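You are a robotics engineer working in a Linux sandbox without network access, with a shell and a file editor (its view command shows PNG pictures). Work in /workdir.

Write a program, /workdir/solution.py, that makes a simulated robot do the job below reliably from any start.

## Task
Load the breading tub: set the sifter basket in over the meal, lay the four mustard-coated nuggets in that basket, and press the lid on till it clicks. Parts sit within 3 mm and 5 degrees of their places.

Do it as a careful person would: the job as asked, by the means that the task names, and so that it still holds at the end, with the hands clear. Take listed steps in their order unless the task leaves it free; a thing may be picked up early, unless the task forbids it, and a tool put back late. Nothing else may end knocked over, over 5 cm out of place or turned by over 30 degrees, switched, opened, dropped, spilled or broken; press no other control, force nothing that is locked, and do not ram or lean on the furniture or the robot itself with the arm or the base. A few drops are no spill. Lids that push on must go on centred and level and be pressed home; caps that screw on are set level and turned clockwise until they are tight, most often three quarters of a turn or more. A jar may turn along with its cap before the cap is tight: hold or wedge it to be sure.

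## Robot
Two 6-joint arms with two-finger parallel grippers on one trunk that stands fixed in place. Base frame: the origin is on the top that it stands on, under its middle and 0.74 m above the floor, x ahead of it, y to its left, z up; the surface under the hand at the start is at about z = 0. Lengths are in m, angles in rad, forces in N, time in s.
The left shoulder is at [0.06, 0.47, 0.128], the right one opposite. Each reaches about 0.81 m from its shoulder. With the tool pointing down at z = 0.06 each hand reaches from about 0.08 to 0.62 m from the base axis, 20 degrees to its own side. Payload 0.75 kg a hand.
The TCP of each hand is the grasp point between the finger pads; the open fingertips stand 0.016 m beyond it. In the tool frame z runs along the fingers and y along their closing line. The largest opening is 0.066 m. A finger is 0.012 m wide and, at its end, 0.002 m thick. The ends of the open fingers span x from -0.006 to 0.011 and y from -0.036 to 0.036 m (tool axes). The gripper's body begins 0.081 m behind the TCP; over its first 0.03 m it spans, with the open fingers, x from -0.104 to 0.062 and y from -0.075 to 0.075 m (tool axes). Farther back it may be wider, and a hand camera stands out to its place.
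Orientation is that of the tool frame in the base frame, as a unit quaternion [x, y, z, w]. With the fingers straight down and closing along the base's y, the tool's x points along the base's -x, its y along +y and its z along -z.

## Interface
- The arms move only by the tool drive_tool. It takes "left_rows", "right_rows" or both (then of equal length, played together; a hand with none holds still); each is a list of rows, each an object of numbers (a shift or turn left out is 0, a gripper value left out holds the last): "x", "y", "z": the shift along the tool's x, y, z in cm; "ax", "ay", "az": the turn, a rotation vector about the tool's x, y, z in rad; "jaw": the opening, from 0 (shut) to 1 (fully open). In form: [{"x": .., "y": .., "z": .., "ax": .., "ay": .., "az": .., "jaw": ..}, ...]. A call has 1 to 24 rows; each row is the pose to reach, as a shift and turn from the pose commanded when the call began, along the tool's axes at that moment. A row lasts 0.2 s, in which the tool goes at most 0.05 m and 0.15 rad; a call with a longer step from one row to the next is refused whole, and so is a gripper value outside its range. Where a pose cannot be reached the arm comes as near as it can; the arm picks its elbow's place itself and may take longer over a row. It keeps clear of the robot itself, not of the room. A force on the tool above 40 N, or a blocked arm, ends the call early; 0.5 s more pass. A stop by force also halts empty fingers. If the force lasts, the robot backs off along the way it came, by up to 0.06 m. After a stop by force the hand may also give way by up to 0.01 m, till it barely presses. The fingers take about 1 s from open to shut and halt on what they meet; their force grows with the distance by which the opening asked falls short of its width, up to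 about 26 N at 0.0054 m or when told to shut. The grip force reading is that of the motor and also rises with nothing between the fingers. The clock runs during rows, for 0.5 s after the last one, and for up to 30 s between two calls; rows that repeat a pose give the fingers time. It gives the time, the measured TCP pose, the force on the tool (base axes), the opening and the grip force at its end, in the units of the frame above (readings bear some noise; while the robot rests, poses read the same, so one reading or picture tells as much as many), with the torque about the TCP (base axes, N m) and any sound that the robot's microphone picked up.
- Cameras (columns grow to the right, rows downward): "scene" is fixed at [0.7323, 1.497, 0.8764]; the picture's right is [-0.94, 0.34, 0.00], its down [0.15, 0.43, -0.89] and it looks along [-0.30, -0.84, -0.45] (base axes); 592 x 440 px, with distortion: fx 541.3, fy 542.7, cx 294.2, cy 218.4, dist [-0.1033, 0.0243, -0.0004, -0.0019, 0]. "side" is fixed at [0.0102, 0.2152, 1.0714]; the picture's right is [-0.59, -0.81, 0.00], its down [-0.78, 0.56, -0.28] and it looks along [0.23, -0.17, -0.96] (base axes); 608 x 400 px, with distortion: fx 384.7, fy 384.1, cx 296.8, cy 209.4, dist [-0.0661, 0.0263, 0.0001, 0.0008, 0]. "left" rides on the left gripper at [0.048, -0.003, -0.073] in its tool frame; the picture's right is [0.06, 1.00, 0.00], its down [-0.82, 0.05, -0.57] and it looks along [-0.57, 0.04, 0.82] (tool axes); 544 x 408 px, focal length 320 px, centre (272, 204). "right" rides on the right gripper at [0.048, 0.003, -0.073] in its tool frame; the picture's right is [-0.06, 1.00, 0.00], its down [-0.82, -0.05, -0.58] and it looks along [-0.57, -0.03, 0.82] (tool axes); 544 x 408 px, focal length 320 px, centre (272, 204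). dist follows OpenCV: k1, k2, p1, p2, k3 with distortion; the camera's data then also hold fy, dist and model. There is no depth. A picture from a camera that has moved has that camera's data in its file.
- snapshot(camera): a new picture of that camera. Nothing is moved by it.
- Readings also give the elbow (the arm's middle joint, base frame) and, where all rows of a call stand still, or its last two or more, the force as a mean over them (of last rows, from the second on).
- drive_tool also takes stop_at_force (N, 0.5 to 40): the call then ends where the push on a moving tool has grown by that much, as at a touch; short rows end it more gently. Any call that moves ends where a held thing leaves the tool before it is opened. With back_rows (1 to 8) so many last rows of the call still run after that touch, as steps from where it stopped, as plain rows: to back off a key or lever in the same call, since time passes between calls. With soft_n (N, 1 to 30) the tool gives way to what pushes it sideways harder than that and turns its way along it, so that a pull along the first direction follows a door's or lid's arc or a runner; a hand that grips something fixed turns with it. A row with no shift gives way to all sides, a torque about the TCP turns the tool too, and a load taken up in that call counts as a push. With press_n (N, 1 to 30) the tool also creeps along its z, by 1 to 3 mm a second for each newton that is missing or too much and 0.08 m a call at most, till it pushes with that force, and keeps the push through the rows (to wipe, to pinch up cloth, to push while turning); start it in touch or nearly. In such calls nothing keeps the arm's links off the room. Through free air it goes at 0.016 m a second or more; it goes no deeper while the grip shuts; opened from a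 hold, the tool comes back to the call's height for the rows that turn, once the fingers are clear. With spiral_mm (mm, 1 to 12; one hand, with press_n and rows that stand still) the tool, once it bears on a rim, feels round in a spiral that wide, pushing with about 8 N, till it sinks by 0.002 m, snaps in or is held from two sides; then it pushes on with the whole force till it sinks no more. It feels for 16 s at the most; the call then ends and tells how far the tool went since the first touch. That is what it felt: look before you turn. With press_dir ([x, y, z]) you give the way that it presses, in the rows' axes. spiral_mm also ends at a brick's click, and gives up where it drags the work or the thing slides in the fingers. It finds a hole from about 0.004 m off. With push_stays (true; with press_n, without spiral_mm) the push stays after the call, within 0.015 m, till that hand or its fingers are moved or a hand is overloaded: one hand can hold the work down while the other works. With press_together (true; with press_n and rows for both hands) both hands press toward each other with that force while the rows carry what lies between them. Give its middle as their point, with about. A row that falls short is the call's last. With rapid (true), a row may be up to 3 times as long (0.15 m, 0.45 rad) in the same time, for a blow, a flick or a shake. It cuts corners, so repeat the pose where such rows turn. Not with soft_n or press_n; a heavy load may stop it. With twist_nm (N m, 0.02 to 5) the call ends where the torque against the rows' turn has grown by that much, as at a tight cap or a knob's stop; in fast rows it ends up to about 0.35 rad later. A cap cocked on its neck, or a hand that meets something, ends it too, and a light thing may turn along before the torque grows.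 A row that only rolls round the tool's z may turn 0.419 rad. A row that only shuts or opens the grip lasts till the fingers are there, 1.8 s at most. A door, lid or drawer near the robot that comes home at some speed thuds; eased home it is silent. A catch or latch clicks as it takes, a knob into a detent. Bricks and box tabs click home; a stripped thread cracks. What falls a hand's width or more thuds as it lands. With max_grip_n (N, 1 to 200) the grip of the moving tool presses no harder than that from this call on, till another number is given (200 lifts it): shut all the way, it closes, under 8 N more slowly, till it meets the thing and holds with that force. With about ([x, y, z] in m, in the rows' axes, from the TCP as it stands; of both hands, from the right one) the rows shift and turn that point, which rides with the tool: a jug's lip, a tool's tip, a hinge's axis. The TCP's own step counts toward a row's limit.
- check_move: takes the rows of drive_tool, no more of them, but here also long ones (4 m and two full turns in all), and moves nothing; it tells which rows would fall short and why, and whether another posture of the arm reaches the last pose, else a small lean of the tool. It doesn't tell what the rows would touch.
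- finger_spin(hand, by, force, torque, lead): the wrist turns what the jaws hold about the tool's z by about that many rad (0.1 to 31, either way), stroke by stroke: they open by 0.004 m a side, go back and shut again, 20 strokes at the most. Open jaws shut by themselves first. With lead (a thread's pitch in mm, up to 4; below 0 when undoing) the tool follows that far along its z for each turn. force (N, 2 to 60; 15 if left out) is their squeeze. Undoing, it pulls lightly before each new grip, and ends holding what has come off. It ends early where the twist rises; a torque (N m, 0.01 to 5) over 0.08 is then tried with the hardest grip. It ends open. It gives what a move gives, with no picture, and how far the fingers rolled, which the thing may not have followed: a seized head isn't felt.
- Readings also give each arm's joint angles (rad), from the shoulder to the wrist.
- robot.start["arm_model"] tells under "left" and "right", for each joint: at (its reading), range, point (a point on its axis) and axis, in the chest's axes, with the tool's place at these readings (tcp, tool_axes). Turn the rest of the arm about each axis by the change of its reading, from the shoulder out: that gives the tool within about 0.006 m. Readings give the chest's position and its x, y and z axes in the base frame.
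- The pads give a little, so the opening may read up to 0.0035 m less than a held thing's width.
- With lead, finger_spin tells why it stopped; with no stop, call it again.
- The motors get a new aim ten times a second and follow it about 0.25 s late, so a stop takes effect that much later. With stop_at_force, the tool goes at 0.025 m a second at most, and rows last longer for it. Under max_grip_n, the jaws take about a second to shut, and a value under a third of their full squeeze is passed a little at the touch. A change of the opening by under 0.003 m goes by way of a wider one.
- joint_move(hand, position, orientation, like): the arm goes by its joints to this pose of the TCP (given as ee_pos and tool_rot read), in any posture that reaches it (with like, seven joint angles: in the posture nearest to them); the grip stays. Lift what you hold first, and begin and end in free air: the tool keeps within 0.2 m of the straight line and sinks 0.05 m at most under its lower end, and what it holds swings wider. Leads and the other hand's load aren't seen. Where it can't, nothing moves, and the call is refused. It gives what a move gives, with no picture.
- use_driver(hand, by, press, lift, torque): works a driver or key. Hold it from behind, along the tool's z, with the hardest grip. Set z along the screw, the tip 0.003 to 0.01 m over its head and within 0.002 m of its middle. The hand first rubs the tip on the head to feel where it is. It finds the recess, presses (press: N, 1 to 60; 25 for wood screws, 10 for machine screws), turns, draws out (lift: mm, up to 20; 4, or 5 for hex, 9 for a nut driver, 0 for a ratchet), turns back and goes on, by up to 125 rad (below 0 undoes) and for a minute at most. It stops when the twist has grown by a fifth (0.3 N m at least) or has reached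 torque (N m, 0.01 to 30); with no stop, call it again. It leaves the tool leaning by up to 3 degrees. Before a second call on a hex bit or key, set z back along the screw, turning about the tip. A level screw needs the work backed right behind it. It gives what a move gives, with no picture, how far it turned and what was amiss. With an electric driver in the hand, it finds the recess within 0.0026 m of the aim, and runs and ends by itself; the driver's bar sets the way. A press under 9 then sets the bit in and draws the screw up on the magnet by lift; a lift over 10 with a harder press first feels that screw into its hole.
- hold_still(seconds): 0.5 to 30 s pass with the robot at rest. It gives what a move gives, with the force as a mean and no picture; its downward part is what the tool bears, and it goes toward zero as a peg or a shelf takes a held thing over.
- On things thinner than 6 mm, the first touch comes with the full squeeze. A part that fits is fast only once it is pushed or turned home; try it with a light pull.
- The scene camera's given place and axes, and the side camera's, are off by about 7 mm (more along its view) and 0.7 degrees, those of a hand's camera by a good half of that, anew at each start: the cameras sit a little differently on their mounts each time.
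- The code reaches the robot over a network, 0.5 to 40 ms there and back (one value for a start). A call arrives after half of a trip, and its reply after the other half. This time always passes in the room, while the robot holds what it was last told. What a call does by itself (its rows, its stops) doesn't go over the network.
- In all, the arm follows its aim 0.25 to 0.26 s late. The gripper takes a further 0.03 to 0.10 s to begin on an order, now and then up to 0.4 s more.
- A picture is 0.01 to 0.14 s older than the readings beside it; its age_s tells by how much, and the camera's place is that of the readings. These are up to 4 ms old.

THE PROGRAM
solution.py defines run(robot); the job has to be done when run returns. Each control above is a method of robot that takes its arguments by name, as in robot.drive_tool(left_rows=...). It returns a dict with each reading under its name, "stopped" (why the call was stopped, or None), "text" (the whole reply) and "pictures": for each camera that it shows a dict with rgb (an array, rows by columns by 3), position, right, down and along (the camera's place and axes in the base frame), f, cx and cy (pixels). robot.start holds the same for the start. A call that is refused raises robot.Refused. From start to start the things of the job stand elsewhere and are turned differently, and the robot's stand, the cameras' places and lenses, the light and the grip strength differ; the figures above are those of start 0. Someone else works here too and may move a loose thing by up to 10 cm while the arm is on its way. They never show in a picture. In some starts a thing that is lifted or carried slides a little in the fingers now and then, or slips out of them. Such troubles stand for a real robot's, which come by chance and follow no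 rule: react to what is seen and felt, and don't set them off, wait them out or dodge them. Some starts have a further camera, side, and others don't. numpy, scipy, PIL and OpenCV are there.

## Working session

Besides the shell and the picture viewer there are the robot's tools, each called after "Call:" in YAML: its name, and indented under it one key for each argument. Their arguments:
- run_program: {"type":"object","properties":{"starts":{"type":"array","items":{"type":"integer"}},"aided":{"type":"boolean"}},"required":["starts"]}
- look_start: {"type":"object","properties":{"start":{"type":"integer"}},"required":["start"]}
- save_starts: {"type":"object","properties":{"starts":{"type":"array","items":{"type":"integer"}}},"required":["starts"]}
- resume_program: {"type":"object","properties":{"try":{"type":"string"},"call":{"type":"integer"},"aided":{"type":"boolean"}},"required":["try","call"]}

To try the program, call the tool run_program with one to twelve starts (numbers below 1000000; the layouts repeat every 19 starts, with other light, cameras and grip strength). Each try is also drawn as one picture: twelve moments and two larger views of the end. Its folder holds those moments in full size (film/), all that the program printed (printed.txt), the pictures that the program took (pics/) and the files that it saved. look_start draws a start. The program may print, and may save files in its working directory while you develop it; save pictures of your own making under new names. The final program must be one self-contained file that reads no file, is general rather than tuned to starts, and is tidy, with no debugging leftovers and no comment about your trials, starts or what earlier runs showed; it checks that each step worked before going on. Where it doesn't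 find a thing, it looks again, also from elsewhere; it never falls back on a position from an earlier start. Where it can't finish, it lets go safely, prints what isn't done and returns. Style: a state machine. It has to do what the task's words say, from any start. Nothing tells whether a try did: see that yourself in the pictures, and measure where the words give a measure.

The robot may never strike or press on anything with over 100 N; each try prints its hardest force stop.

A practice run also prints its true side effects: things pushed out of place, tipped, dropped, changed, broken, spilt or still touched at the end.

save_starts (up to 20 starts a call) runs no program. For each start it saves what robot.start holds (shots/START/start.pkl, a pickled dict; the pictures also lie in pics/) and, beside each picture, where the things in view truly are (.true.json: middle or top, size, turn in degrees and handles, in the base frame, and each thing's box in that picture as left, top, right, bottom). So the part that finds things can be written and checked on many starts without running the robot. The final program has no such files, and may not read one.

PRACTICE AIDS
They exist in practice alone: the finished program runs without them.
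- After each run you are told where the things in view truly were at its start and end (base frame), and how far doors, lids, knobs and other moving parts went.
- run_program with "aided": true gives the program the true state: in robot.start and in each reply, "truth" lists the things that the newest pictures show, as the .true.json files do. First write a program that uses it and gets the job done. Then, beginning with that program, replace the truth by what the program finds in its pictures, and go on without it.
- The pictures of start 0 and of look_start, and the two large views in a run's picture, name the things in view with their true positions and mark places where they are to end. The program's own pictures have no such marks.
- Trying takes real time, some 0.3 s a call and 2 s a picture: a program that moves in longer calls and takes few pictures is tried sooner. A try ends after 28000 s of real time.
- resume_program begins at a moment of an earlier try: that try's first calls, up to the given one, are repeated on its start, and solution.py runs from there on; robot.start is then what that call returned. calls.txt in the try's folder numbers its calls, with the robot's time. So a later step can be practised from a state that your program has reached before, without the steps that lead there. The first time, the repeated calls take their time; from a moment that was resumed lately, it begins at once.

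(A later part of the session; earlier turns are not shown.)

```bash
cd /workdir && cat src/00_head.py src/10_geom.py src/20_arm.py
```

```text
"""Load the breading tub: basket in, four nuggets in the basket, lid pressed on.

The arms' readings lie some millimetres and degrees off the truth, so all fine work is
measured in the hand cameras, relative to the fingers or to the tub. One hand carries a round
part while the other hand's camera watches it go in.

The job is a state machine. ASSESS looks into the tub, which checks the step before, and picks
the next one from what it sees there. A step that goes wrong leads to RECOVER and a fresh look.
"""
import copy
import itertools
import re
from collections import Counter
from dataclasses import dataclass, field
from enum import Enum, auto

import cv2
import numpy as np
from scipy import ndimage, signal
from scipy.spatial.transform import Rotation

UP = np.array([0.0, 0.0, 1.0])


class Setback(Exception):
    """A step went wrong in a way that calls for a fresh look and another try."""


# ---------------------------------------------------------------- geometry

def turn(vector):
    return Rotation.from_rotvec(vector).as_matrix()


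def turn_vector(matrix):
    return Rotation.from_matrix(matrix).as_rotvec()


def norm(vector):
    return float(np.linalg.norm(vector))


def unit(vector):
    return np.asarray(vector, float) / max(norm(vector), 1e-12)


def wrap(angle):
    return (angle + np.pi) % (2 * np.pi) - np.pi


def level(angle):
    """The horizontal unit vector with this compass angle."""
    return np.array([np.cos(angle), np.sin(angle), 0.0])


def bearing(vector):
    return float(np.arctan2(vector[1], vector[0]))


def at_height(point, z):
    return np.array([point[0], point[1], z])


def apart(a, b):
    """Horizontal distance."""
    return norm(np.asarray(a)[:2] - np.asarray(b)[:2])


def radius_from(points, centre):
    return np.hypot(points[..., 0] - centre[0], points[..., 1] - centre[1])


def angle_between(a, b):
    return float(np.arctan2(norm(np.cross(a, b)), np.dot(a, b)))


def aligning(a, b):
    """The least rotation that takes direction a to direction b."""
    return turn(unit(np.cross(a, b)) * angle_between(a, b))


def tool_frame(heading, lean=(0.0, 0.0)):
    """Tool axes with the camera looking toward heading; lean swings the fingers that way (rad)."""
    return turn([lean[1], -lean[0], 0.0]) @ turn(UP * heading) @ np.diag([-1.0, 1.0, -1.0])


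def heading_and_lean(frame):
    swing = aligning(-UP, frame[:, 2])
    vector = turn_vector(swing)
    return bearing(-(swing.T @ frame)[:, 0]), np.array([-vector[1], vector[0]])


# ---------------------------------------------------------------- arms

JOINTS = [0, 1, 3, 4, 5, 6]  # the moving ones among an arm's seven readings
FLANGE = np.array([[0.0, 0.0, 1.0], [0.0, 1.0, 0.0], [-1.0, 0.0, 0.0]])
STIFFNESS = 180 * np.array([1, 1, 1, 0.4, 0.4, 0.4])  # N m / rad
OPENING = 0.066


class Arm:
    """One arm. Its joints stick within a band round their aim, so each is aimed past its goal."""

    def __init__(self, rig, name):
        self.rig, self.name = rig, name
        model = rig.robot.start["arm_model"][name]
        points = np.array(model["point"])
        self.shoulder = points[1] + rig.robot.start["chest position"]
        self.side = np.sign(model["axis"][0][2])
        self.upper = norm(points[3] - points[1])
        self.fore = norm(points[5] - points[3])
        self.hand = norm(model["tcp"] - points[5])
        rise = np.arctan2((points[3] - points[1])[2],
                          (points[3] - points[1]) @ level(self.side * model["at"][0]))
        self.crook = np.pi / 2 - model["at"][1] - rise
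        self.limits = np.array(model["range"])[JOINTS] + [0.06, -0.06]
        self.limits[4, 0] = 0.2  # stay off the wrist's singular pose
        self.learnt = np.zeros((2, 6))
        self.aim = self.joints - self.band(self.joints).mean(0)
        self.mounts = []  # sightings of the camera's offset from its given place

    def reading(self, key):
        return np.array(self.rig.reply[f"{self.name}_{key}"], float)

    @property
    def position(self):
        return self.reading("ee_pos")

    @property
    def frame(self):
        return Rotation.from_quat(self.reading("tool_rot")).as_matrix()

    @property
    def joints(self):
        return self.reading("joint angles")[JOINTS]

    @property
    def width(self):
        return float(self.reading("width"))

    @property
    def push(self):
        """The upward force on the tool."""
        return float(self.reading("wrist_force")[2])

    @property
    def mount(self):
        return np.median(self.mounts, 0) if self.mounts else np.zeros(3)

    def look(self):
        shot = self.rig.robot.snapshot(camera=self.name)["pictures"][self.name]
        if len(self.mounts) < 3 and self.width > OPENING - 0.001:
            offset = camera_offset(Picture(shot), self.position, self.frame, self.width)
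            self.mounts += [] if offset is None else [offset]
        return Picture(shot, self.mount)

    def azimuth(self, point):
        return bearing(point - self.shoulder)

    def forward(self, q):
        rise = np.pi / 2 - self.crook - q[1]
        slope = np.pi / 2 - q[1] - q[2]
        out = level(self.side * q[0])
        wrist = (self.shoulder + self.upper * (np.cos(rise) * out + np.sin(rise) * UP)
                 + self.fore * (np.cos(slope) * out + np.sin(slope) * UP))
        frame = (Rotation.from_euler("ZY", [self.side * q[0], -slope]) * Rotation.from_euler(
            "XYX", [self.side * q[3], q[4], self.side * q[5]])).as_matrix() @ FLANGE
        return wrist + self.hand * frame[:, 2], frame

    def inverse(self, position, frame, spare=0.004):
        """Joint angles for a pose, or None if it isn't in reach with this much to spare."""
        span = position - self.hand * frame[:, 2] - self.shoulder
        length = norm(span)
        if not 0.1 + spare < length < self.upper + self.fore - spare:
            return None
        lift = np.arccos((self.upper**2 + length**2 - self.fore**2) / (2 * self.upper * length))
        inner = np.arccos((self.upper**2 + self.fore**2 - length**2) / (2 * self.upper * self.fore))
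        rise = np.arctan2(span[2], norm(span[:2])) + lift
        slope = rise + inner - np.pi
        forearm = Rotation.from_euler("ZY", [bearing(span), -slope]).as_matrix()
        a, b, c = Rotation.from_matrix(forearm.T @ frame @ FLANGE.T).as_euler("XYX")
        q = np.array([self.side * bearing(span), np.pi / 2 - self.crook - rise,
                      rise - slope + self.crook, self.side * a, b, self.side * c])
        inside = np.all(q > self.limits[:, 0] + 5 * spare) and np.all(q < self.limits[:, 1] - 5 * spare)
        return q if inside and abs(a) < 1.7 else None

    def reaches(self, position, frame, spare=0.012):
        return self.inverse(position, frame, spare) is not None

    def nearest(self, position, frame):
        """The point in reach that is nearest to position, toward the shoulder or away from it."""
        for step in sorted(np.arange(-0.2, 0.2, 0.004), key=abs):
            point = position + step * level(self.azimuth(position))
            if self.reaches(point, frame, 0.006):
                return point
        return position

    def band(self, q):
        """How far each joint rests from its aim after rising (row 0) and after falling (row 1)."""
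        elbow = self.upper * np.sin(q[1] + self.crook)
        hand = self.hand * np.sin(q[1] + q[2] + q[4])
        rising = [-5, 2 + 25 * elbow, 2, -3, -4 + 35 * hand, -6]
        falling = [5, 18 + 80 * elbow + 30 * hand, 20 + 60 * hand, 3, 70 * hand, 6]
        return np.array([rising, falling]) / 1000 + self.learnt

    def rows(self, poses):
        start, axes = self.forward(self.aim)
        steps = [[*(axes.T @ (position - start) * 100), *turn_vector(axes.T @ frame)] for position, frame in poses]
        return [dict(zip(("x", "y", "z", "ax", "ay", "az"), map(float, step))) for step in steps]

    def drive(self, aims, jaw=None, **options):
        """Run one row for each set of joint aims; returns why it was stopped, if it was."""
        rows = self.rows(map(self.forward, aims))
        if jaw is not None:
            rows = [dict(row, jaw=float(np.clip(jaw / OPENING, 0, 1))) for row in rows]
        stopped = self.rig.call("drive_tool", **{f"{self.name}_rows": rows}, **options)["stopped"]
        self.aim = aims[-1]
        if stopped:
            self.aim = self.joints - self.band(self.joints).mean(0)
        return stopped

    def route(self, position, frame, speed):
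        """Joint angles along a straight line, eased at both ends; the wrist rolls the free way."""
        ends = []
        for point, axes in ((self.position, self.frame), (position, frame)):
            heading, lean = heading_and_lean(axes)
            wrist = point - self.hand * axes[:, 2]
            ends.append(np.r_[point, self.azimuth(wrist) + wrap(heading - self.azimuth(wrist)), lean])
        change = ends[1] - ends[0]
        count = 1 + int(np.ceil(max(norm(change[:3]) / (speed * 0.2), norm(change[3:]) / 0.1)))
        steps = np.minimum(np.minimum(np.arange(1, count + 2), np.arange(count + 1, 0, -1)), 2.0)
        path = []
        for share in np.cumsum(steps) / steps.sum():
            way = ends[0] + share * change
            path.append(self.inverse(way[:3], tool_frame(way[3], way[4:]), 0.002))
        if path[-1] is None:
            raise Setback(f"the {self.name} hand can't reach {np.round(position, 3)}")
        return [q for q in path if q is not None]

    def follow(self, path, jaw=None, touching=False):
        """Lead the joints along a path, each aimed beyond it by its friction; that is learnt from what
        they miss by, unless the hand may be touching something and feels it."""
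        for first in range(0, len(path), 10):
            q, aim, aims, way = self.joints, self.aim, [], np.zeros(6)
            for goal in path[first:first + 10]:
                moves = np.abs(goal - q) > 0.0008
                way = np.where(moves, np.sign(goal - q), way)
                band = self.band(goal)
                ahead = np.where(moves, goal - np.where(way > 0, band[0], band[1]), aim)
                (p0, r0), (p1, r1) = self.forward(aim), self.forward(ahead)
                parts = int(np.ceil(max(norm(p1 - p0) / 0.045, norm(turn_vector(r0.T @ r1)) / 0.135, 0.1)))
                aims += [aim + (ahead - aim) * (i + 1) / parts for i in range(parts)]
                q, aim = np.where(moves, goal, q), ahead
            for i in range(0, len(aims), 24):
                stopped = self.drive(aims[i:i + 24], jaw)
                if stopped:
                    raise Setback(f"the {self.name} hand was {stopped}")
            if not touching or self.push < 1.5:
                self.learnt += np.array([way > 0, way < 0]) * 0.8 * np.clip(self.joints - q, -0.012, 0.012)

    def move(self, position, frame=None, speed=0.16, jaw=None, within=None):
        """Go straight through free air; with within, correct until the reading is that near."""
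        frame = self.frame if frame is None else frame
        for _ in range(5 if within else 1):
            self.follow(self.route(position, frame, speed), jaw)
            miss = self.position - position
            if norm(miss) > 0.03:
                raise Setback(f"the {self.name} hand fell short")
            if within and norm(miss * [1, 1, 0.5]) < within:
                break

    def lower(self, position, frame):
        """Go down in short steps; returns how far above position the hand met something, or 0."""
        count, pushes = int(np.ceil(norm(position - self.position) / 0.0085)), []
        for goal in [*np.linspace(self.position, position, count + 1)[1:], position]:
            self.follow(self.route(goal, frame, 0.04), touching=True)
            pushes.append(self.push)
            if self.position[2] > goal[2] + 0.0055 and self.push > 2.5 or self.push > pushes[0] + 10:
                break
            if len(pushes) >= count and self.position[2] < position[2] + 0.0025:
                return 0.0
        return max(self.position[2] - position[2], 0.0)

    def pushing_down(self):
        """The change of the joints' aims that adds about one newton of push, straight down."""
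        height = self.forward(self.joints)[0][2]
        drops = [height - self.forward(self.joints + step)[0][2] for step in np.eye(6) * 1e-4]
        return np.array(drops) / 1e-4 / STIFFNESS

    def allows(self, poses):
        """Whether the robot would follow these poses without meeting itself."""
        reply = self.rig.robot.check_move(**{f"{self.name}_rows": self.rows(poses)})
        return "every row is in reach" in reply["text"]

    def grip(self, opening, **options):
        self.drive([self.aim] * 3, opening, **options)

    def reset_aim(self):
        """In free air, after a stop: give the arm an absolute aim, so that it is known again."""
        position, frame = self.forward(self.aim)
        self.rig.call("joint_move", hand=self.name, position=position.tolist(),
                      orientation=Rotation.from_matrix(frame).as_quat().tolist(),
                      like=np.insert(self.aim, 2, 0.0).tolist())


class Rig:
    """The robot with its newest readings."""

    def __init__(self, robot):
        self.robot, self.reply = robot, robot.start
        self.left, self.right = Arm(self, "left"), Arm(self, "right")
        self.arms = (self.left, self.right)
        self.clicked = False  # whether the lid was heard to click

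    def call(self, control, **arguments):
        try:
            self.reply = getattr(self.robot, control)(**arguments)
        except self.robot.Refused as refusal:
            raise Setback(f"{control} was refused: {refusal}") from refusal
        self.clicked |= bool(re.search("snap|click", str(self.reply.get("heard"))))
        return self.reply

    def other(self, arm):
        return self.right if arm is self.left else self.left
```

```bash
cd /workdir && cat src/30_vision.py
```

```text
# ---------------------------------------------------------------- pictures

TIP_CORNERS = np.array([[0.0075, -1, 0.0155], [-0.0022, -1, 0.0155],
                        [0.0075, 1, 0.0155], [-0.0022, 1, 0.0155]])  # y in half openings


def disc(radius):
    return cv2.getStructuringElement(cv2.MORPH_ELLIPSE, (2 * radius + 1,) * 2)


class Picture:
    """A hand camera's picture, placed where the arm's readings say that it was taken."""

    def __init__(self, shot, mount=np.zeros(3)):
        self.rgb = np.ascontiguousarray(shot["rgb"])
        self.axes = Rotation.from_matrix([shot["right"], shot["down"], shot["along"]]).as_matrix()
        self.eye = shot["position"] + mount @ self.axes
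        self.focal, self.middle = shot["f"], np.array([shot["cx"], shot["cy"]]) - 0.5
        red, green, blue = np.log(self.rgb.astype(np.float32) + 12).transpose(2, 0, 1)
        light = (red + green + blue) / 3
        self.maps = {"light": light, "white": np.minimum(red, blue), "red": red - green,
                     "grey": blue - red, "pink": red - 1.5 * green + 0.5 * blue + 0.25 * light}
        yellow = ((green - blue > 0.62) & (red > green - 0.05) & (red - green < 0.6)).astype(np.uint8)
        dark = cv2.GaussianBlur(self.rgb, (0, 0), 0.7).max(2) < 62
        self.dark = cv2.morphologyEx(dark.astype(np.uint8), cv2.MORPH_OPEN, np.ones((5, 5)))
        labels, _ = ndimage.label(self.dark)
        border = np.r_[labels[150:, 0], labels[150:, -1], labels[-1]]
        robot = np.isin(labels, border[border > 0]).astype(np.uint8)
        self.open = np.pad(1 - cv2.dilate(robot, disc(3))[3:-3, 3:-3], 3)
        mustard = cv2.morphologyEx(cv2.morphologyEx(yellow, cv2.MORPH_OPEN, disc(2)), cv2.MORPH_CLOSE, disc(7))
        self.clear = self.open & ~cv2.dilate(mustard, disc(4))

    def seen_from(self, origin, frame):
        """The same picture, placed in other axes."""
        picture = copy.copy(self)
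        picture.eye, picture.axes = (self.eye - origin) @ frame, self.axes @ frame
        return picture

    def project(self, points):
        seen = (points - self.eye) @ self.axes.T
        return seen[..., :2] / np.maximum(seen[..., 2:], 1e-3) * self.focal + self.middle

    def slopes(self, points, normals):
        """Pixels by which each point's image moves along its normal for a shift of the point."""
        seen = (points - self.eye) @ self.axes.T
        depth = -(normals * seen[:, :2]).sum(1) / seen[:, 2]
        return np.c_[normals, depth] * (self.focal / seen[:, 2:]) @ self.axes

    def on_plane(self, pixels, z):
        rays = np.insert((np.asarray(pixels, float) - self.middle) / self.focal, 2, 1.0, axis=-1) @ self.axes
        return self.eye + rays * (z - self.eye[2]) / np.minimum(rays[..., 2:], -1e-3)

    @staticmethod
    def sample(image, pixels):
        flat = np.clip(pixels, -9, 9999).astype(np.float32).reshape(len(pixels), -1, 2)
        values = cv2.remap(image, flat, None, cv2.INTER_LINEAR, borderMode=cv2.BORDER_REPLICATE)
        return values.reshape(pixels.shape[:-1] + image.shape[2:])

    def shows(self, pixels, mustard=False):
        return self.sample(self.open if mustard else self.clear, pixels) > 0

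    def hide(self, points):
        """Leave out of round fits what lies behind the hull of these points."""
        cv2.fillConvexPoly(self.clear, cv2.convexHull(np.int32(self.project(points))), 0)

    def between_fingers(self):
        """The tints in the patch that a held nugget covers."""
        return cv2.GaussianBlur(self.maps["grey"], (0, 0), 2)[120:200, 244:300].ravel()

    def plan_view(self, centre, half, cell):
        """A level grid round centre: its points and their pixels."""
        steps = np.arange(-half, half + cell / 2, cell)
        grid = centre + np.stack([*np.meshgrid(steps, steps), np.zeros((len(steps),) * 2)], -1)
        return grid, self.project(grid)


def camera_offset(picture, tcp, frame, opening):
    """How far the camera sits off its given place, from the corners of the open fingertips."""
    labels, _ = ndimage.label(picture.dark)
    seen = []
    for sign, patch in ((1, labels[200:260, :120]), (-1, labels[200:260, -120:])):
        if not patch.any():
            return None
        rows, columns = np.nonzero(labels[:215] == np.bincount(patch[patch > 0]).argmax())
        for score in (0.6 * sign * columns - rows, sign * columns + 0.1 * rows):
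            seen.append([columns[score.argmax()], rows[score.argmax()]])
    corners = tcp + TIP_CORNERS * [1, opening / 2, 1] @ frame.T
    shift = np.zeros(3)
    for _ in range(4):
        miss = (seen - picture.project(corners + shift)).ravel()
        slopes = picture.slopes(np.repeat(corners + shift, 2, 0), np.tile(np.eye(2), (4, 1)))
        shift += np.linalg.lstsq(slopes, miss, rcond=None)[0]
    return -picture.axes @ shift if np.abs(miss).max() < 5 and norm(shift) < 0.02 else None


# ---------------------------------------------------------------- round parts

@dataclass(frozen=True)
class Ring:
    """A circular edge of a part: the named map falls (sign 1) or rises on the way outward."""
    radius: float
    height: float
    map: str
    sign: int = 1
    span: tuple = (-99.0, 99.0)  # outward slopes of the line of sight at which it is an edge
    fine: bool = False  # used only once the fit is close
    under: tuple = ()  # radius and height of an opening that it is seen through


@dataclass(frozen=True)
class Shape:
    """A round part: its edges and its measures."""
    name: str
    rings: tuple
    radius: float
    height: float
    grip_height: float = 0.0
    knob: float = 0.0  # the knob's diameter
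    seat: float = 0.0  # height of its foot in the loaded tub
    sure: float = 0.72  # a score that only a right fit reaches


@dataclass
class Pose:
    """A round part: the middle of its foot and its axis; score is the share of edges found."""
    foot: np.ndarray
    axis: np.ndarray = field(default_factory=UP.copy)
    score: float = 0.0
    count: int = 0

    def up(self, height):
        return self.foot + height * self.axis

    @property
    def frame(self):
        return aligning(UP, self.axis)

    @property
    def tilt(self):
        return angle_between(self.axis, UP)


FINE_REACHES = (5, 3.5, 2.5, 2, 1.5)  # pixels searched across the edges, round by round
FAR, NEAR = (-99.0, 0.0), (0.0, 99.0)
RIM_Z, RIM_INNER, RIM_OUTER = 0.092, 0.0875, 0.0905
RIM = (Ring(0.0905, RIM_Z, "grey", 1, FAR), Ring(0.0875, 0.0917, "grey", -1, NEAR),
       Ring(0.0876, 0.0915, "grey", -1, (-0.9, 0.0), fine=True))
FOOT = Ring(0.0764, 0.0025, "grey", 1, (0.4, 99.0))
MEAL = Ring(0.0756, 0.0224, "pink", under=(0.0775, 0.037))
TUB = Shape("tub", (MEAL, *RIM, FOOT), RIM_OUTER, RIM_Z)
GRID = tuple(Ring(0.02876 + 0.00938 * i + edge, 0.0039, "white", sign, fine=True, under=(0.0775, 0.028))
             for i in range(5) for edge, sign in ((0.0, 1), (0.0046, -1)))
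BASKET_RIM = (Ring(0.0821, 0.0279, "white", 1, FAR), Ring(0.0781, 0.0276, "white", -1))
BASKET = Shape("basket", (*BASKET_RIM, Ring(0.0821, 0.0015, "white", 1, NEAR), *GRID),
               0.0825, 0.048, grip_height=0.042, knob=0.023, seat=0.038)
LID = Shape("lid", (Ring(0.0948, 0.012, "red", 1, FAR), Ring(0.0946, -0.0015, "red", 1, NEAR),
                    Ring(0.0949, 0.0098, "light", 1, (0.25, 99.0), fine=True)),
            0.0975, 0.04, grip_height=0.033, knob=0.032, seat=0.085, sure=0.92)


def ring_edges(picture, pose, ring, reach):
    """Search across a ring. Returns its points in the part's axes, their normals in the picture,
    the edge pixels, and which of them are real edges."""
    angles = np.linspace(0, 2 * np.pi, 120 if ring.radius > 0.072 else 45, endpoint=False)
    outward = np.c_[np.cos(angles), np.sin(angles), 0 * angles]
    local = outward * ring.radius + UP * ring.height
    swing = pose.frame
    to_eye = (picture.eye - pose.foot) @ swing - local
    slope = (to_eye * outward).sum(1) / np.maximum(to_eye[:, 2], 0.01)
    keep = (ring.span[0] < slope) & (slope <= ring.span[1])
    if ring.under:
        passing = local + to_eye * (ring.under[1] - ring.height) / np.maximum(to_eye[:, 2:], 1e-4)
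        keep &= np.hypot(passing[:, 0], passing[:, 1]) < ring.under[0]
    tangents = np.cross(UP, outward)
    points = pose.foot + local @ swing.T
    pixels = picture.project(points)
    keep &= picture.shows(pixels) & ((points - picture.eye) @ picture.axes[2] > 0.02)
    if not keep.any():
        return np.zeros((0, 3)), np.zeros((0, 2)), np.zeros((0, 2)), np.zeros(0, bool)
    local, points, pixels = local[keep], points[keep], pixels[keep]
    along = picture.project(points + 1e-4 * tangents[keep] @ swing.T) - pixels
    along /= np.linalg.norm(along, axis=1, keepdims=True)
    normals = along[:, ::-1] * [1, -1]
    normals *= np.sign((picture.slopes(points, normals) * (outward[keep] @ swing.T)).sum(1))[:, None]
    steps = np.arange(-reach - 1, reach + 1.1, 0.5)
    comb = (pixels[:, None, None] + steps[:, None, None] * normals[:, None, None]
            + np.arange(-2, 3)[:, None] * along[:, None, None])
    profile = picture.sample(picture.maps[ring.map], comb).mean(2)
    fall = ndimage.gaussian_filter1d(ring.sign * (profile[:, :-2] - profile[:, 2:]), 1.0, axis=1)
    best = fall[:, 1:-1].argmax(1) + 1
    before, peak, after = (fall[np.arange(len(best)), best + i] for i in (-1, 0, 1))
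    offset = steps[best + 1] + 0.25 * (before - after) / np.minimum(before - 2 * peak + after, -1e-6)
    real = (peak >= before) & (peak >= after) & (peak > 0.012)
    return local, normals, pixels + offset[:, None] * normals, real


def fit_rings(picture, rings, guess, reaches, slack=(0.1, 0.03, 0.15)):
    """Fit a round part to its edges; slack is how far it may lie from guess: aside, up, tilted."""
    pose = Pose(guess.foot.copy(), guess.axis.copy())
    stiffness = 1 / np.array(slack)[[0, 0, 1, 2, 2]] ** 2
    for reach in reaches:
        used = [ring for ring in rings if reach <= 2.5 or not ring.fine]
        found = [ring_edges(picture, pose, ring, reach) for ring in used]
        local, normals, edges, real = (np.concatenate(part) for part in zip(*found))
        if real.sum() < 15:
            return Pose(pose.foot, pose.axis)
        for scale in np.maximum(reach / np.array([2, 3, 4, 6, 8]), 0.35):
            arms = local @ pose.frame.T
            miss = ((edges - picture.project(pose.foot + arms)) * normals).sum(1)
            slopes = picture.slopes(pose.foot + arms, normals)
            jacobian = np.c_[slopes, np.cross(arms, slopes)[:, :2]]
            weights = real / (1 + (miss / scale) ** 2) ** 1.5
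            back = np.r_[guess.foot - pose.foot, np.cross(pose.axis, guess.axis)[:2]]
            step = np.linalg.solve(jacobian.T * weights @ jacobian + np.diag(stiffness),
                                   jacobian.T @ (weights * miss) + stiffness * back)
            pose.foot, pose.axis = pose.foot + step[:3], turn([*step[3:], 0]) @ pose.axis
    pose.count = int((real & (np.abs(miss) < 0.9)).sum())
    pose.score = pose.count / len(real)
    return pose


def centre_votes(picture, name, centre, half, cell, order, profile):
    """Peaks (vote, point) near centre of how well the edges of a map, seen from above, point to there.

    Order 1 asks for a rise toward the point, order 4 for rings and spokes round it; profile weighs
    the edges by their distance."""
    grid, pixels = picture.plan_view(centre, half + 0.11, cell)
    shown = ndimage.binary_erosion(picture.shows(pixels), iterations=2)
    rows, columns = np.gradient(cv2.GaussianBlur(picture.sample(picture.maps[name], pixels), (0, 0), 1.0))
    size = np.hypot(rows, columns)
    edges = np.exp(1j * order * np.arctan2(rows, columns)) * shown * size / (size + 0.012 * order)
    x, y = np.meshgrid(*[np.arange(-int(0.108 / cell), int(0.108 / cell) + 1) * cell] * 2)
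    kernel = profile(np.hypot(x, y)) * np.exp(-1j * order * np.arctan2(y, x))
    votes = signal.fftconvolve(edges, kernel / np.abs(kernel).sum(), "same").real
    votes[radius_from(grid, centre) > half] = 0
    peaks = (votes == ndimage.maximum_filter(votes, int(0.033 / cell))) & (votes > 0.06 / order)
    return list(zip(votes[peaks], grid[peaks]))


def strongest(peaks, count):
    return [point for _, point in sorted(peaks, key=lambda peak: -peak[0])[:count]]


def looks_like(picture, shape, pose):
    """Whether the colour inside the fitted outline suits the part."""
    points = pose.up(shape.rings[0].height) + np.array(
        [level(a) * r for a in np.linspace(0, 6.2, 40) for r in (0.03, 0.045, 0.055, 0.065)]) @ pose.frame.T
    pixels = picture.project(points)
    pixels = pixels[picture.shows(pixels)]
    if len(pixels) < 20:
        return False
    colours = np.log(picture.sample(picture.rgb, pixels) + 12.0)
    if shape is BASKET:
        brightest = colours[np.argsort(-colours[:, 2])[:len(colours) // 5]]
        return np.ptp(np.median(brightest, 0)) < 0.3 and colours[:, 2].std() > 0.1
    redness, yellowness = -np.diff(colours).T
    if shape is LID:
        return np.percentile(redness, 85) > 0.6
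    return -0.03 < np.median(redness) < 0.5 and np.median(yellowness) < 0.4


def bell(radius, width):
    return lambda r: np.exp(-((r - radius) / width) ** 2)


def seen_at(picture, near, point, height):
    """The pose that has point this high on its axis. A rise from near is put down to the camera's tilt."""
    ahead = at_height(point - picture.eye, 0.0)
    slope = (point - near.up(height))[2] * ahead / (ahead @ ahead + 0.08**2)
    axis = unit(near.axis - slope)
    return Pose(point - height * axis, axis)


def basket_guesses(picture, near, half):
    """Rough poses of the basket, from where its grid and then its white rim point to, at several heights."""
    floor, rim = GRID[0].height, BASKET.rings[0].height
    peaks = centre_votes(picture, "white", near.up(floor), half, 0.001, 4, lambda r: 1.0 * (abs(r - 0.045) < 0.025))
    for point, rise in itertools.product(strongest(peaks, 2), (0, -10, 10, -20, 20, -32, 32)):
        guess = seen_at(picture, near, picture.on_plane(picture.project(point), point[2] + rise / 1000), floor)
        yield fit_rings(picture, BASKET_RIM, guess, (11, 8, 5), (0.03, 0.015, 0.04))
        yield guess
    peaks = []
    for rise in np.arange(-4, 5) * 0.007:
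        peaks += centre_votes(picture, "white", near.up(rim + rise), half, 0.0014, 1,
                              lambda r: bell(0.083, 0.002)(r) - bell(0.078, 0.002)(r))
    for point in strongest(peaks, 5):
        yield fit_rings(picture, BASKET_RIM, seen_at(picture, near, point, rim), (11, 8, 5), (0.03, 0.015, 0.04))


def disc_guesses(picture, shape, near, half):
    """Rough fits of a part that shows as a disc of its own colour."""
    ring, peaks = shape.rings[0], []
    for rise in (0.0, 0.014, -0.014, 0.028, -0.028):
        peaks += centre_votes(picture, ring.map, near.up(ring.height + rise), half, 0.003, 1, bell(ring.radius, 0.005))
    for point in [near.up(ring.height)] + strongest(peaks, 6):
        guess = seen_at(picture, near, point, ring.height)
        for reaches in ((8, 6), (20, 14, 10)):
            pose = fit_rings(picture, shape.rings, guess, reaches, (0.1, 0.015, 0.03))
            yield fit_rings(picture, shape.rings, pose, (7, 5), (0.1, 0.03, 0.05))


def find_round(picture, shape, near, half=0.05):
    """The best fit of a shape within half of a pose, or None."""
    best = None
    guesses = (basket_guesses(picture, near, half + 0.02) if shape is BASKET
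               else disc_guesses(picture, shape, near, half + 0.02))
    for guess in itertools.chain([near], guesses):
        pose = fit_rings(picture, shape.rings, guess, FINE_REACHES)
        if (pose.score > 0.55 and pose.count > 40 and pose.tilt < 0.6 and -0.04 < pose.foot[2] < 0.2
                and looks_like(picture, shape, pose) and (best is None or pose.count > best.count)):
            best = pose
            if best.score > shape.sure:
                break
    return best


def follow_round(picture, shape, expected):
    """The pose of a part that may hardly show but is expected within a few millimetres, or None."""
    fits = [fit_rings(picture, shape.rings, Pose(expected.foot + offset, expected.axis), (9, *FINE_REACHES),
                      (0.003, 0.0003, 0.003)) for offset in (0.0, *(0.003 * level(a) for a in range(6)))]
    best = max(fits, key=lambda pose: pose.count)
    return best if best.score > 0.36 and best.count > 30 else None


def tub_round(picture, part, seat):
    """The tub's pose from its rim and foot, given a part that sits in it."""
    guess = Pose(part.up(-seat), part.axis)
    tub = fit_rings(picture, (*RIM, FOOT), guess, (6, 4, 2.5, 2, 1.5), (0.01, 0.002, 0.01))
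    return tub if tub.score > 0.4 and tub.count > 40 else None
```

```bash
cd /workdir && cat src/35_food.py src/40_plan.py; cat dev/hook.py; cat dev/ed.py; cat dev/s2.py
```

```text
# ---------------------------------------------------------------- nuggets and their dish

@dataclass(frozen=True)
class Outline:
    """A flat thing seen from above: a tapered superellipse at a height over its foot."""
    half_length: float
    half_width: float
    power: float
    taper: float
    height: float

    def points(self, count=60, grow=0.0):
        angles = np.linspace(0, 2 * np.pi, count, endpoint=False)
        circle = np.array([np.cos(angles), np.sin(angles)])
        x, y = circle / np.linalg.norm(circle, self.power, axis=0)
        return np.c_[x * (self.half_length + grow), y * (self.half_width * (1 - self.taper * x) + grow), 0 * x]

    def stencil(self, heading, cell, grow):
        size = int((np.hypot(self.half_length, self.half_width) + 0.008) / cell)
        corners = (self.points(grow=grow) @ turn(UP * heading).T)[:, :2] / cell + size
        blank = np.zeros((2 * size + 1,) * 2, np.uint8)
        return cv2.fillPoly(blank, [np.int32(corners * 16)], 255, cv2.LINE_AA, 4).astype(np.float32)

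    def band(self, heading, cell, inner, outer):
        """Weights that sum to one over a band along the outline."""
        weights = self.stencil(heading, cell, outer) - self.stencil(heading, cell, inner)
        return weights / weights.sum()


@dataclass
class Spot:
    """Where a flat thing lies, and how well its outline matched."""
    foot: np.ndarray
    heading: float
    score: float


NUGGET = Outline(0.0287, 0.0163, 3.4, 0.22, 0.0105)
DISH = Outline(0.1025, 0.1025, 10.0, 0.0, 0.028)


def best_spots(grid, responses, headings, threshold, spacing):
    """The peaks of a stack of responses, one for each heading, best first."""
    best = responses.max(0)
    peaks = np.argwhere((best == ndimage.maximum_filter(best, spacing)) & (best > threshold))
    spots = [Spot(grid[r, c], headings[responses[:, r, c].argmax()], best[r, c]) for r, c in peaks]
    return sorted(spots, key=lambda spot: -spot.score)


def nugget_cues(colours, shown, cell):
    """From a plan view: where mustard coat shows, and the light and shade that flat smears lack.

    Nuggets hold less blue than the table. The smears in the dish hold none, but hardly show in red."""
    red, green, blue = colours.transpose(2, 0, 1)
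    blueness = blue / (green + 1)
    blueness /= np.median(np.r_[blueness[shown & (blueness > 0.6) & (blueness < 0.85)], 0.72])
    warm = shown & (red > 1.05 * green) & (red < 1.9 * green) & (green > 35)
    coat = warm * np.interp(blueness, [0.12, 0.26, 0.6, 0.95], [0, 1, 1, 0])
    glare = cv2.morphologyEx(np.uint8(colours.min(2) > 215), cv2.MORPH_OPEN, disc(2))
    valid = np.float32(shown & (cv2.dilate(glare, disc(2)) == 0))
    layers = np.dstack([np.log(red + 8), np.minimum(blueness, 1.1), valid]) * valid[..., None]
    blurred = cv2.GaussianBlur(layers, (0, 0), 0.006 / cell)
    shade, tint, _ = ((layers - blurred / (blurred[..., 2:] + 1e-4)) * valid[..., None]).transpose(2, 0, 1)
    fringe = (cv2.dilate(np.uint8(warm & (blueness < 0.15)), disc(int(0.005 / cell))) > 0) & (np.abs(tint) > 0.15)
    stain = np.median(np.r_[shade[fringe] / tint[fringe], [-0.04] * 50])
    return np.float32(coat), np.float32(np.clip((shade - stain * tint) / 0.1, -1, 1))


def find_nuggets(picture, centre, half, heading=None, smears=True):
    """The nuggets within half of centre, which lies on what they rest on; best match first."""
    cell, turns = (0.001, 72) if half < 0.15 else (0.0015, 24)
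    headings = np.linspace(-np.pi, np.pi, turns, endpoint=False)
    if heading is not None:
        headings = heading + np.linspace(-0.12, 0.12, 5)
    grid, pixels = picture.plan_view(centre + NUGGET.height * UP, half + 0.04, cell)
    colours = picture.sample(cv2.GaussianBlur(picture.rgb, (0, 0), 0.7).astype(np.float32), pixels)
    coat, relief = nugget_cues(colours, picture.shows(pixels, True), cell)
    core = disc(int(0.0135 / cell))
    likely = (cv2.filter2D(coat, -1, core / core.sum()) > 0.35) & (np.abs(grid - centre)[..., :2].max(-1) < half)
    if smears:
        cue, edge = relief + 0.6 * coat, -0.001
    else:
        cue, edge = 1.4 * cv2.morphologyEx(coat, cv2.MORPH_CLOSE, disc(2)), 0.001
    kernels = [NUGGET.band(turned, cell, -0.014, edge - 0.001) - NUGGET.band(turned, cell, edge, edge + 0.0035)
               for turned in headings]
    responses = np.array([likely * cv2.filter2D(cue, -1, kernel) for kernel in kernels])
    spots = []
    for spot in best_spots(grid - NUGGET.height * UP, responses, headings, 0.55, int(0.04 / cell)):
        if all(apart(spot.foot, other.foot) > 0.028 for other in spots):
            spots.append(spot)
    return spots


def dish_matches(picture, centre, half, headings, focus=None):
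    """How well the dark line of the glass dish's rim shows, for each heading and each place round centre."""
    cell = 0.0015
    grid, pixels = picture.plan_view(at_height(centre, DISH.height), half + 0.125, cell)
    shade = picture.sample(cv2.GaussianBlur(np.log(picture.rgb[..., 0] + np.float32(8)), (0, 0), 0.6), pixels)
    line = np.minimum(cv2.morphologyEx(shade, cv2.MORPH_BLACKHAT, disc(3)) / 0.2, 1)
    line *= ndimage.binary_erosion(picture.shows(pixels), iterations=2)
    if focus is not None:
        line *= np.interp(radius_from(grid, focus), [0.06, 0.12], [2.5, 1])
    kernels = [2 * DISH.band(turned, cell, -0.0025, 0.0025) - 2 * DISH.band(turned, cell, -0.008, 0.008)
               for turned in headings]
    responses = np.array([cv2.filter2D(line, -1, kernel, borderType=cv2.BORDER_CONSTANT) for kernel in kernels])
    return grid - DISH.height * UP, responses


def find_dish(picture, centre, half):
    """The dish in a picture that shows most of its rim, or None."""
    headings = np.arange(-0.78, 0.78, 0.03)
    spots = best_spots(*dish_matches(picture, centre, half, headings), headings, 0.3, 9)
    return spots[0] if spots else None


def refit_dish(picture, dish, focus):
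    """The known dish in this picture, which may show little of it, fitted best near focus."""
    turns = np.arange(-4, 5) * 0.02
    grid, responses = dish_matches(picture, dish.foot, 0.025, dish.heading + turns, focus)
    responses -= 150 * radius_from(grid, dish.foot) ** 2 + 5 * turns[:, None, None] ** 2
    return best_spots(grid, responses, dish.heading + turns, -1.0, 9)[0]


# ---------------------------------------------------------------- room for the hand

PAD_X, TIP_Z = 0.0027, 0.0165  # the middle of the pads and their ends, in the tool's axes
CAMERA = np.array([0.048, 0.0, -0.073])
BODY = np.array([[x, y, -0.075] for x in (-0.036, 0.036) for y in (-0.08, -0.04, 0.0, 0.04, 0.08)]
                + [[x, y, z] for x, z in ((0.068, -0.075), (-0.07, -0.075), (-0.11, -0.075), (-0.136, -0.11),
                                          (-0.136, -0.16), (-0.04, -0.2), (0.04, -0.2)) for y in (-0.03, 0.03)])
BASKET_FLOOR, BASKET_SIDE, BASKET_INNER, POST = 0.004, 0.028, 0.0785, 0.0115


def leaning(heading, lean):
    """Tool axes with the fingers swung toward heading by lean."""
    return tool_frame(heading, lean * level(heading)[:2])


def vantage(target, distance, slant, heading, ahead):
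    """The tool's pose that shows target from slant off the vertical, ahead (rad) of the fingers."""
    frame = leaning(heading, slant - ahead)
    return target - distance * (np.sin(slant) * level(heading) - np.cos(slant) * UP) - frame @ CAMERA, frame


def hand_points(opening):
    """Points on the outside of the hand, in the tool's axes; the first ten are its fingertips."""
    return np.array([[PAD_X + across * (0.005 + 0.21 * rise),
                      side * (opening / 2 + outer * min(0.002 + 0.36 * rise, 0.026)), TIP_Z - rise]
                     for rise in (0, 0.006, 0.012, 0.018, 0.024, 0.032, 0.04, 0.05, 0.065, 0.08)
                     for side in (1, -1) for across, outer in ((1, 0), (1, 1), (0, 1), (-1, 1), (-1, 0))]
                    + BODY.tolist())


def off_cylinder(points, centre, radius, top):
    return np.maximum(radius_from(points, centre) - radius, points[..., 2] - top)


def off_box(points, spot, half_length, half_width, corner):
    """How far points lie outside a rounded rectangle, seen from above."""
    beyond = np.abs((points - spot.foot) @ turn(UP * spot.heading))[..., :2] - [half_length, half_width] + corner
    return np.linalg.norm(np.maximum(beyond, 0), axis=-1) + np.minimum(beyond.max(-1), 0) - corner


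def off_nugget(points, nugget):
    return np.maximum(off_box(points, nugget, 0.029, 0.017, 0.012), points[..., 2] - nugget.foot[2] - 0.021)


def beyond_rim(points, dish):
    return off_box(points, dish, DISH.half_length, DISH.half_width, 0.024)


def off_dish(points, dish, target):
    """Distance from the dish's flared wall, for points that have to stay on the target's side of it."""
    beyond, below = beyond_rim(points, dish), DISH.height - points[..., 2]
    inside = beyond_rim(target, dish) < 0
    return np.maximum(-beyond - 0.003 - 0.45 * below if inside else beyond - 0.004, -below)


def off_basket(points, foot, wall, nuggets):
    """Distance of points in a basket from its post and side, from its nuggets and from the tub's wall."""
    heights = points[..., 2]
    return np.min([off_cylinder(points, foot, POST, foot[2] + BASKET.height),
                   np.maximum(BASKET_INNER - radius_from(points, foot), heights - foot[2] - BASKET_SIDE),
                   np.maximum(RIM_INNER - radius_from(points, wall), heights - wall[2] - RIM_Z),
                   *(off_nugget(points, nugget) + 0.002 for nugget in nuggets)], axis=0)


def overhang(nugget):
    """How far a nugget in the basket reaches over its side or into its post: then it leans there."""
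    radii = radius_from(nugget.foot + NUGGET.points(40) @ turn(UP * nugget.heading).T, np.zeros(3))
    return max(radii.max() - BASKET_INNER, POST - radii.min())


def off_robot(points, arm):
    """Distance from the arm's own base and from the mast."""
    posts = ((arm.shoulder, 0.11, 0.085), (arm.shoulder, 0.078, 0.115), (np.zeros(3), 0.06, 2.0))
    return np.min([off_cylinder(points, *post) for post in posts], axis=0)


def off_far_side(points, target):
    """The far side of the table isn't mapped, so the hand keeps from reaching low there, but at its target."""
    limit = np.maximum(0.45, target[0] + 0.04 - np.maximum(np.abs(points[..., 1] - target[1]) - 0.075, 0))
    return np.maximum(limit + 0.6 * points[..., 2] - points[..., 0], points[..., 2] - 0.21)


def tightness(clearance, wanted):
    """The cost of having less clearance than wanted."""
    return (np.maximum(wanted - clearance, 0) / 0.003) ** 2


@dataclass
class Reach:
    """A planned pose of a hand."""
    cost: float
    position: np.ndarray
    frame: np.ndarray
    opening: float
    clearance: float

    def back(self, distance):
        return self.position - distance * self.frame[:, 2]

    def resembles(self, other):
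        return apart(self.position, other.position) < 0.03 and abs(self.frame[:, 1] @ other.frame[:, 1]) > 0.93


def nugget_grasps(arm, nugget, room):
    """Ways to take a nugget across or end to end, cheapest first; room gives the clearance of points.

    Its ends are low, so end to end both fingertips have to be near the ground."""
    ways = []
    across = itertools.product((0, 2), (0, 0.2, -0.2, 0.4, -0.4), (0.066, 0.056, 0.048, 0.042))
    for quarter, twist, opening in [*across, (1, 0, 0.066), (3, 0, 0.066)]:
        heading = nugget.heading + quarter * np.pi / 2 + twist
        if quarter % 2:
            width, tips, slides, rolls, extra = 0.056, 0.002, [0.0], [0.0, 0.04, -0.04], 4.5
        else:
            width, tips, slides, rolls, extra = 0.03, 0.004, [-0.003, -0.01, 0.004], [0.0, 0.12, -0.12], 0.0
        play = (opening - width - 0.012 * abs(twist)) / 2
        hand = hand_points(opening) - [PAD_X, 0, 0]
        for pitch, roll in itertools.product(np.arange(-4, 5) * 0.17, rolls):
            frame = tool_frame(heading, (pitch * level(heading) + roll * level(heading + np.pi / 2))[:2])
            points = hand @ frame.T
            lift = (tips - NUGGET.height - points[:10, 2].min()) / frame[2, 2]
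            middles = nugget.foot + NUGGET.height * UP + np.outer(slides, level(nugget.heading)) + lift * frame[:, 2]
            for slide, middle, clearance in zip(slides, middles, room(middles[:, None] + points).min(1)):
                tight = tightness(clearance, 0.009) + 3 * tightness(clearance, 0.0055) + tightness(play, 0.011) / 2
                awkward = ((pitch / 0.4) ** 2 + (roll / 0.11) ** 2 + (twist / 0.25) ** 2
                           + ((slide + 0.003) / 0.008) ** 2 + (wrap(heading - arm.azimuth(middle)) / 2.2) ** 2)
                cost = tight + awkward + extra + 10 * (OPENING - opening)
                ways.append(Reach(cost, middle - PAD_X * frame[:, 0], frame, opening, clearance))
    return sorted(ways, key=lambda way: way.cost)


def roomier_shifts(nugget, hand, room):
    """Shifts along the table that make room to take a nugget across, best first; the hand's points go along."""
    shifts = np.array([level(angle) * length for angle in np.arange(36) * np.pi / 18
                       for length in np.geomspace(0.015, 0.1, 10)])
    grasps = []
    for heading, pitch in itertools.product(nugget.heading + np.array([0, np.pi]), (0.0, 0.3, -0.3)):
        across = nugget.foot + 0.022 * UP + hand_points(0.06) @ leaning(heading, pitch).T
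        grasps.append(tightness(room(across + shifts[:, None]).min(1), 0.014) + (pitch / 0.35) ** 2)
    costs = np.min(grasps, axis=0) + np.linalg.norm(shifts, axis=1) / 0.018
    moving = np.r_[nugget.foot + NUGGET.height * UP + NUGGET.points(20) @ turn(UP * nugget.heading).T, hand]
    wanted = np.minimum(room(moving), 0.005)
    for share in (0.25, 0.5, 0.75, 1.0):
        costs += 4 * tightness(room(moving + share * shifts[:, None]), wanted).max(1)
    return shifts[np.argsort(costs)]


def free_quarters(nuggets, first):
    """Bearings of the basket's empty quarters; the nuggets in it set how the quarters lie."""
    taken = np.array([bearing(nugget.foot) for nugget in nuggets])
    quarters = (np.angle(np.exp(4j * taken).sum()) / 4 if nuggets else first) + np.arange(4) * np.pi / 2
    gaps = np.array([np.abs(wrap(taken - quarter)).min(initial=np.pi) for quarter in quarters])
    return quarters[gaps >= min(0.7, gaps.max())]


def nugget_places(held, opening, outward, quarters, headings, nuggets, wall):
    """Ways to lay the held nugget in the basket, cheapest first, from the middle of the basket's foot.

    held is the nugget's middle and axes in the tool's axes, outward the bearing away from the arm's
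    shoulder and wall the middle of the tub's foot."""
    middle, axes = held
    body = np.r_[NUGGET.points(20), NUGGET.points(10, -0.007) - NUGGET.height * UP] @ axes.T
    points = np.r_[body, hand_points(opening) - middle]
    spots = [(quarter, offset, level(quarter + offset) * radius) for quarter in quarters
             for offset in (0, 0.15, -0.15) for radius in np.arange(0.041, 0.053, 0.0015)]
    quarter, offset, middles = map(np.array, zip(*spots))
    ways = []
    for heading, upright, lean in itertools.product(headings, (0, 0.6), (0, 0.12, 0.24, 0.36, 0.5)):
        frame = turn(UP * heading) @ axes.T
        frame = turn(upright * turn_vector(aligning(frame[:, 2], -UP))) @ frame
        frame = turn(-lean * level(outward + np.pi / 2)) @ frame
        turned = points @ frame.T
        middles[:, 2] = BASKET_FLOOR + 0.004 - turned[:40, 2].min()
        cloud = middles[:, None] + turned
        clearance = off_basket(cloud, np.zeros(3), wall, nuggets).min(1)
        stray = np.abs(wrap(np.arctan2(cloud[:, :20, 1], cloud[:, :20, 0]) - quarter[:, None])).max(1)
        costs = (tightness(clearance, 0.009) + (offset / 0.15) ** 2 + (np.maximum(stray - 0.7, 0) / 0.1) ** 2
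                 + (angle_between(frame @ axes[:, 2], UP) / 0.22) ** 2
                 + (wrap(heading_and_lean(frame)[0] - outward) / 2.2) ** 2)
        ways += [Reach(costs[i], middles[i] - frame @ middle, frame, opening, clearance[i])
                 for i in np.argsort(costs)[:40]]
    return sorted(ways, key=lambda way: way.cost)


def overlook(place):
    """A point high over a place in the basket, drawn back till the basket's middle is in the camera's view."""
    above = place.position + 0.09 * UP
    eye, sight = above + place.frame @ CAMERA, place.frame @ [-0.2, 0.0, 1.0]
    ahead = level(heading_and_lean(place.frame)[0])
    return above - max((eye - sight * eye[2] / sight[2]) @ ahead, 0.0) * ahead


# ================= development hook
import pickle, sys, time as _time
np.set_printoptions(precision=1,suppress=True,linewidth=200)
LOG=[]; TRUTH={}; NUG=[]; NAMES={'tub':'breading tub','basket':'sifter basket','lid':'breading tub lid'}; TAG=['']; JOB=[]; VERB=1
def mm(v): return np.round(np.asarray(v)*1000,1)
TRACE=open('trace.txt','w',buffering=1); _print=print
def note(*a): _print(*a,file=TRACE)
def print(*a): note('!!',*a); _print('[%d t=%.0f]'%(len(LOG)-1,JOB[0].rig.reply['time']),*a)
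def say(*a): note('   [%d]'%(len(LOG)-1),*a)
def note_truth(r):
    NUG[:]=[t for t in r.get('truth') or [] if 'nugget' in t['name']]
    for t in r.get('truth') or []:
        if 'nugget' not in t['name']: TRUTH[t['name']]=t
def true_foot(name):
    t=TRUTH.get(NAMES[name]); return at_height(t['centre'],t['foot_top_z'][0]) if t else np.full(3,np.nan)
def trel(name): return ('true',mm(true_foot(name)-true_foot('tub')),TRUTH.get(NAMES[name],{}).get('tilt')) if TRUTH else ()
def install(job):
    rig=job.rig; robot=rig.robot; note_truth(robot.start); snap=robot.snapshot; JOB[:]=[job]
    def snapshot(camera):
        r=snap(camera=camera); note_truth(r)
        arm=getattr(rig,camera,None); f=sys._getframe(2); names=[]
        while f and len(names)<3: names.append(f.f_code.co_name); f=f.f_back
        LOG.append(dict(cam=camera,shot=r['pictures'][camera],truth=r.get('truth'),tag=TAG[0]+' '+names[0],last={k:v for k,v in rig.reply.items() if k not in('pictures','arm_model')},mount=arm and arm.mount,load=job.load and (job.load.arm.name,job.load.middle.copy(),job.load.axes.copy()),tub=job.tub,parts={k.name:v for k,v in job.parts.items()}))
        return r
    robot.snapshot=snapshot
def wrap_(owner,name,after):
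    g=globals() if owner is None else None
    f=g[name] if g else getattr(owner,name)
    def w(*a,**k):
        r=f(*a,**k); after(r,*a,**k); return r
    if g: g[name]=w
    else: setattr(owner,name,w)
wrap_(Job,'__init__',lambda r,job,robot: install(job))
def _state(name):
    f=getattr(Job,name)
    def w(job):
        TAG[0]=name; note(name.upper(),'t=%.0f'%job.rig.reply['time'],'cpu %.0f'%_time.process_time()); return f(job)
    setattr(Job,name,w)
for _s in State:
    if _s is not State.END: _state(_s.name.lower())
def _tub(r,job,*a,**k):
    if not r: return say('no tub')
    say('tub',mm(job.tub.foot),'%.2f'%job.tub.score,[s.name for s in job.inside],*((mm(job.shift),'tilt %.1f'%np.degrees(job.parts[BASKET].tilt),*trel('basket'),'laid',['%.0f@%.0f s%.2f'%(norm(n.foot[:2])*1e3,np.degrees(bearing(n.foot)),n.score) for n in job.laid]) if BASKET in job.inside and BASKET in job.parts else ()))
wrap_(Job,'read_tub',_tub)
wrap_(Job,'watch_tub',lambda r,job,*a: say('watched',mm(job.tub.foot),'tilt %.1f'%np.degrees(job.tub.tilt),job.watched.count))
def _round(r,pic,shape,near,half=0):
    job=JOB[0]; c=sys._getframe(2).f_code.co_name
    if c=='servo' and r: say(shape.name,'seen',mm((r.foot-job.tub.foot)@job.tub.frame),'tilt %.1f s%.2f'%(np.degrees(angle_between(r.axis,job.tub.axis)),r.score),*trel(shape.name))
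    elif c!='read_tub': say(c,shape.name,*((mm(r.foot),'tilt %.1f s%.2f n%d'%(np.degrees(r.tilt),r.score,r.count)) if r else ('none',)))
wrap_(None,'find_round',_round)
wrap_(None,'find_nuggets',lambda r,*a,**k: sys._getframe(2).f_code.co_name!='nuggets_in' and say(sys._getframe(2).f_code.co_name,['%s %.0f s%.2f'%(mm(n.foot[:2]),np.degrees(n.heading),n.score) for n in r]))
wrap_(None,'follow_round',lambda r,*a: say('follow',*((mm(r.foot),'tilt %.1f s%.2f n%d'%(np.degrees(r.tilt),r.score,r.count)) if r else ('none',))))
wrap_(None,'roomier_shifts',lambda r,*a: say('slide',mm(r[0])))
wrap_(None,'refit_dish',lambda r,*a,**k: say('refit','%s %.0f s%.2f'%(mm(r.foot[:2]),np.degrees(r.heading),r.score)))
wrap_(None,'find_dish',lambda r,*a,**k: say('dish',r and ('%s %.0f s%.2f'%(mm(r.foot[:2]),np.degrees(r.heading),r.score))))
def _way(w):
    if w is None: return 'none'
    h,l=heading_and_lean(w.frame); return '%s head %.0f lean %s open %.0f clear %.1f cost %.1f'%(mm(w.position),np.degrees(h),np.degrees(l),w.opening*1e3,w.clearance*1e3,w.cost)
wrap_(Job,'choose_grasp',lambda r,*a: say('grasp',r[0].name,_way(r[1])))
wrap_(Job,'choose_place',lambda r,*a: say('place',_way(r)))
wrap_(Arm,'lower',lambda r,arm,p,f: say('lower',arm.name,'short',mm(r),'miss',mm(arm.position-p),arm.reading('wrist_force')))
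wrap_(Arm,'grip',lambda r,arm,o,**k: o==0 and say('grip',arm.name,mm(arm.width),arm.reading('gripper_force')))
def _drive(r,arm,aims,*a,**k):
    f=sys._getframe(2); n=[]
    while f: n.append(f.f_code.co_name); f=f.f_back
    if 'slide_clear' in n: say('  slid',len(aims),mm(arm.position),'aim',mm(arm.forward(aims[-1])[0]),'w',mm(arm.width),arm.reading('wrist_force'))
wrap_(Arm,'drive',_drive)
def _call(r,rig,control,**k):
    if r.get('heard') or r.get('stopped'): say('heard',r.get('heard'),'stopped',r.get('stopped'))
    if TAG[0]=='press_lid' and JOB[0].load: a=JOB[0].load.arm; say('press',mm(a.position),a.reading('wrist_force'))
wrap_(Rig,'call',_call)
_run=run
def run(robot):
    try: _run(robot)
    finally: _print('pictures',len(LOG),'cpu %.0f'%_time.process_time()); pickle.dump([{k:(dict(v.__dict__) if isinstance(v,Pose) else {a:dict(b.__dict__) for a,b in v.items()} if k=='parts' else v) for k,v in e.items()} for e in LOG],open('log.pkl','wb'))
def sub(path, old, new):
    s=open(path).read(); assert s.count(old)==1, (path, old, s.count(old)); open(path,'w').write(s.replace(old,new))
def block(path, a, b, new):
    s=open(path).read(); assert s.count(a)==1,(a,s.count(a)); i=s.index(a); j=s.index(b,i) if b else len(s); open(path,'w').write(s[:i]+new+s[j:])
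J='src/50_job.py'; A='src/20_arm.py'; F='src/35_food.py'; P='src/40_plan.py'; V='src/30_vision.py'; H='dev/hook.py'
import re,glob,sys,numpy as np
for f in sorted(glob.glob('runs/0*/trace.txt')):
    n=int(f[5:8])
    if n<int(sys.argv[1]) or n in (19,21): continue
    out=[];last=None
    for l in open(f):
        m=re.search(r"\['basket'\] \[(.*?)\] tilt \S+ (?:true \[(.*?)\] \S+ )?laid (.*)",l)
        if m:
            s=np.array(m[1].split(),float); k=m[3].count('@'); t=np.array(m[2].split(),float) if m[2] else [np.nan]*2
            e='%d:%.1f(%.1f)'%(k,np.hypot(*s[:2]),np.hypot(*t[:2]))
            if k!=last: out.append(e)
            last=k
        if l.startswith('SET_BASKET') and last is not None: out.append('**RE'); last=None
    print(f[5:-10],' '.join(out))
```

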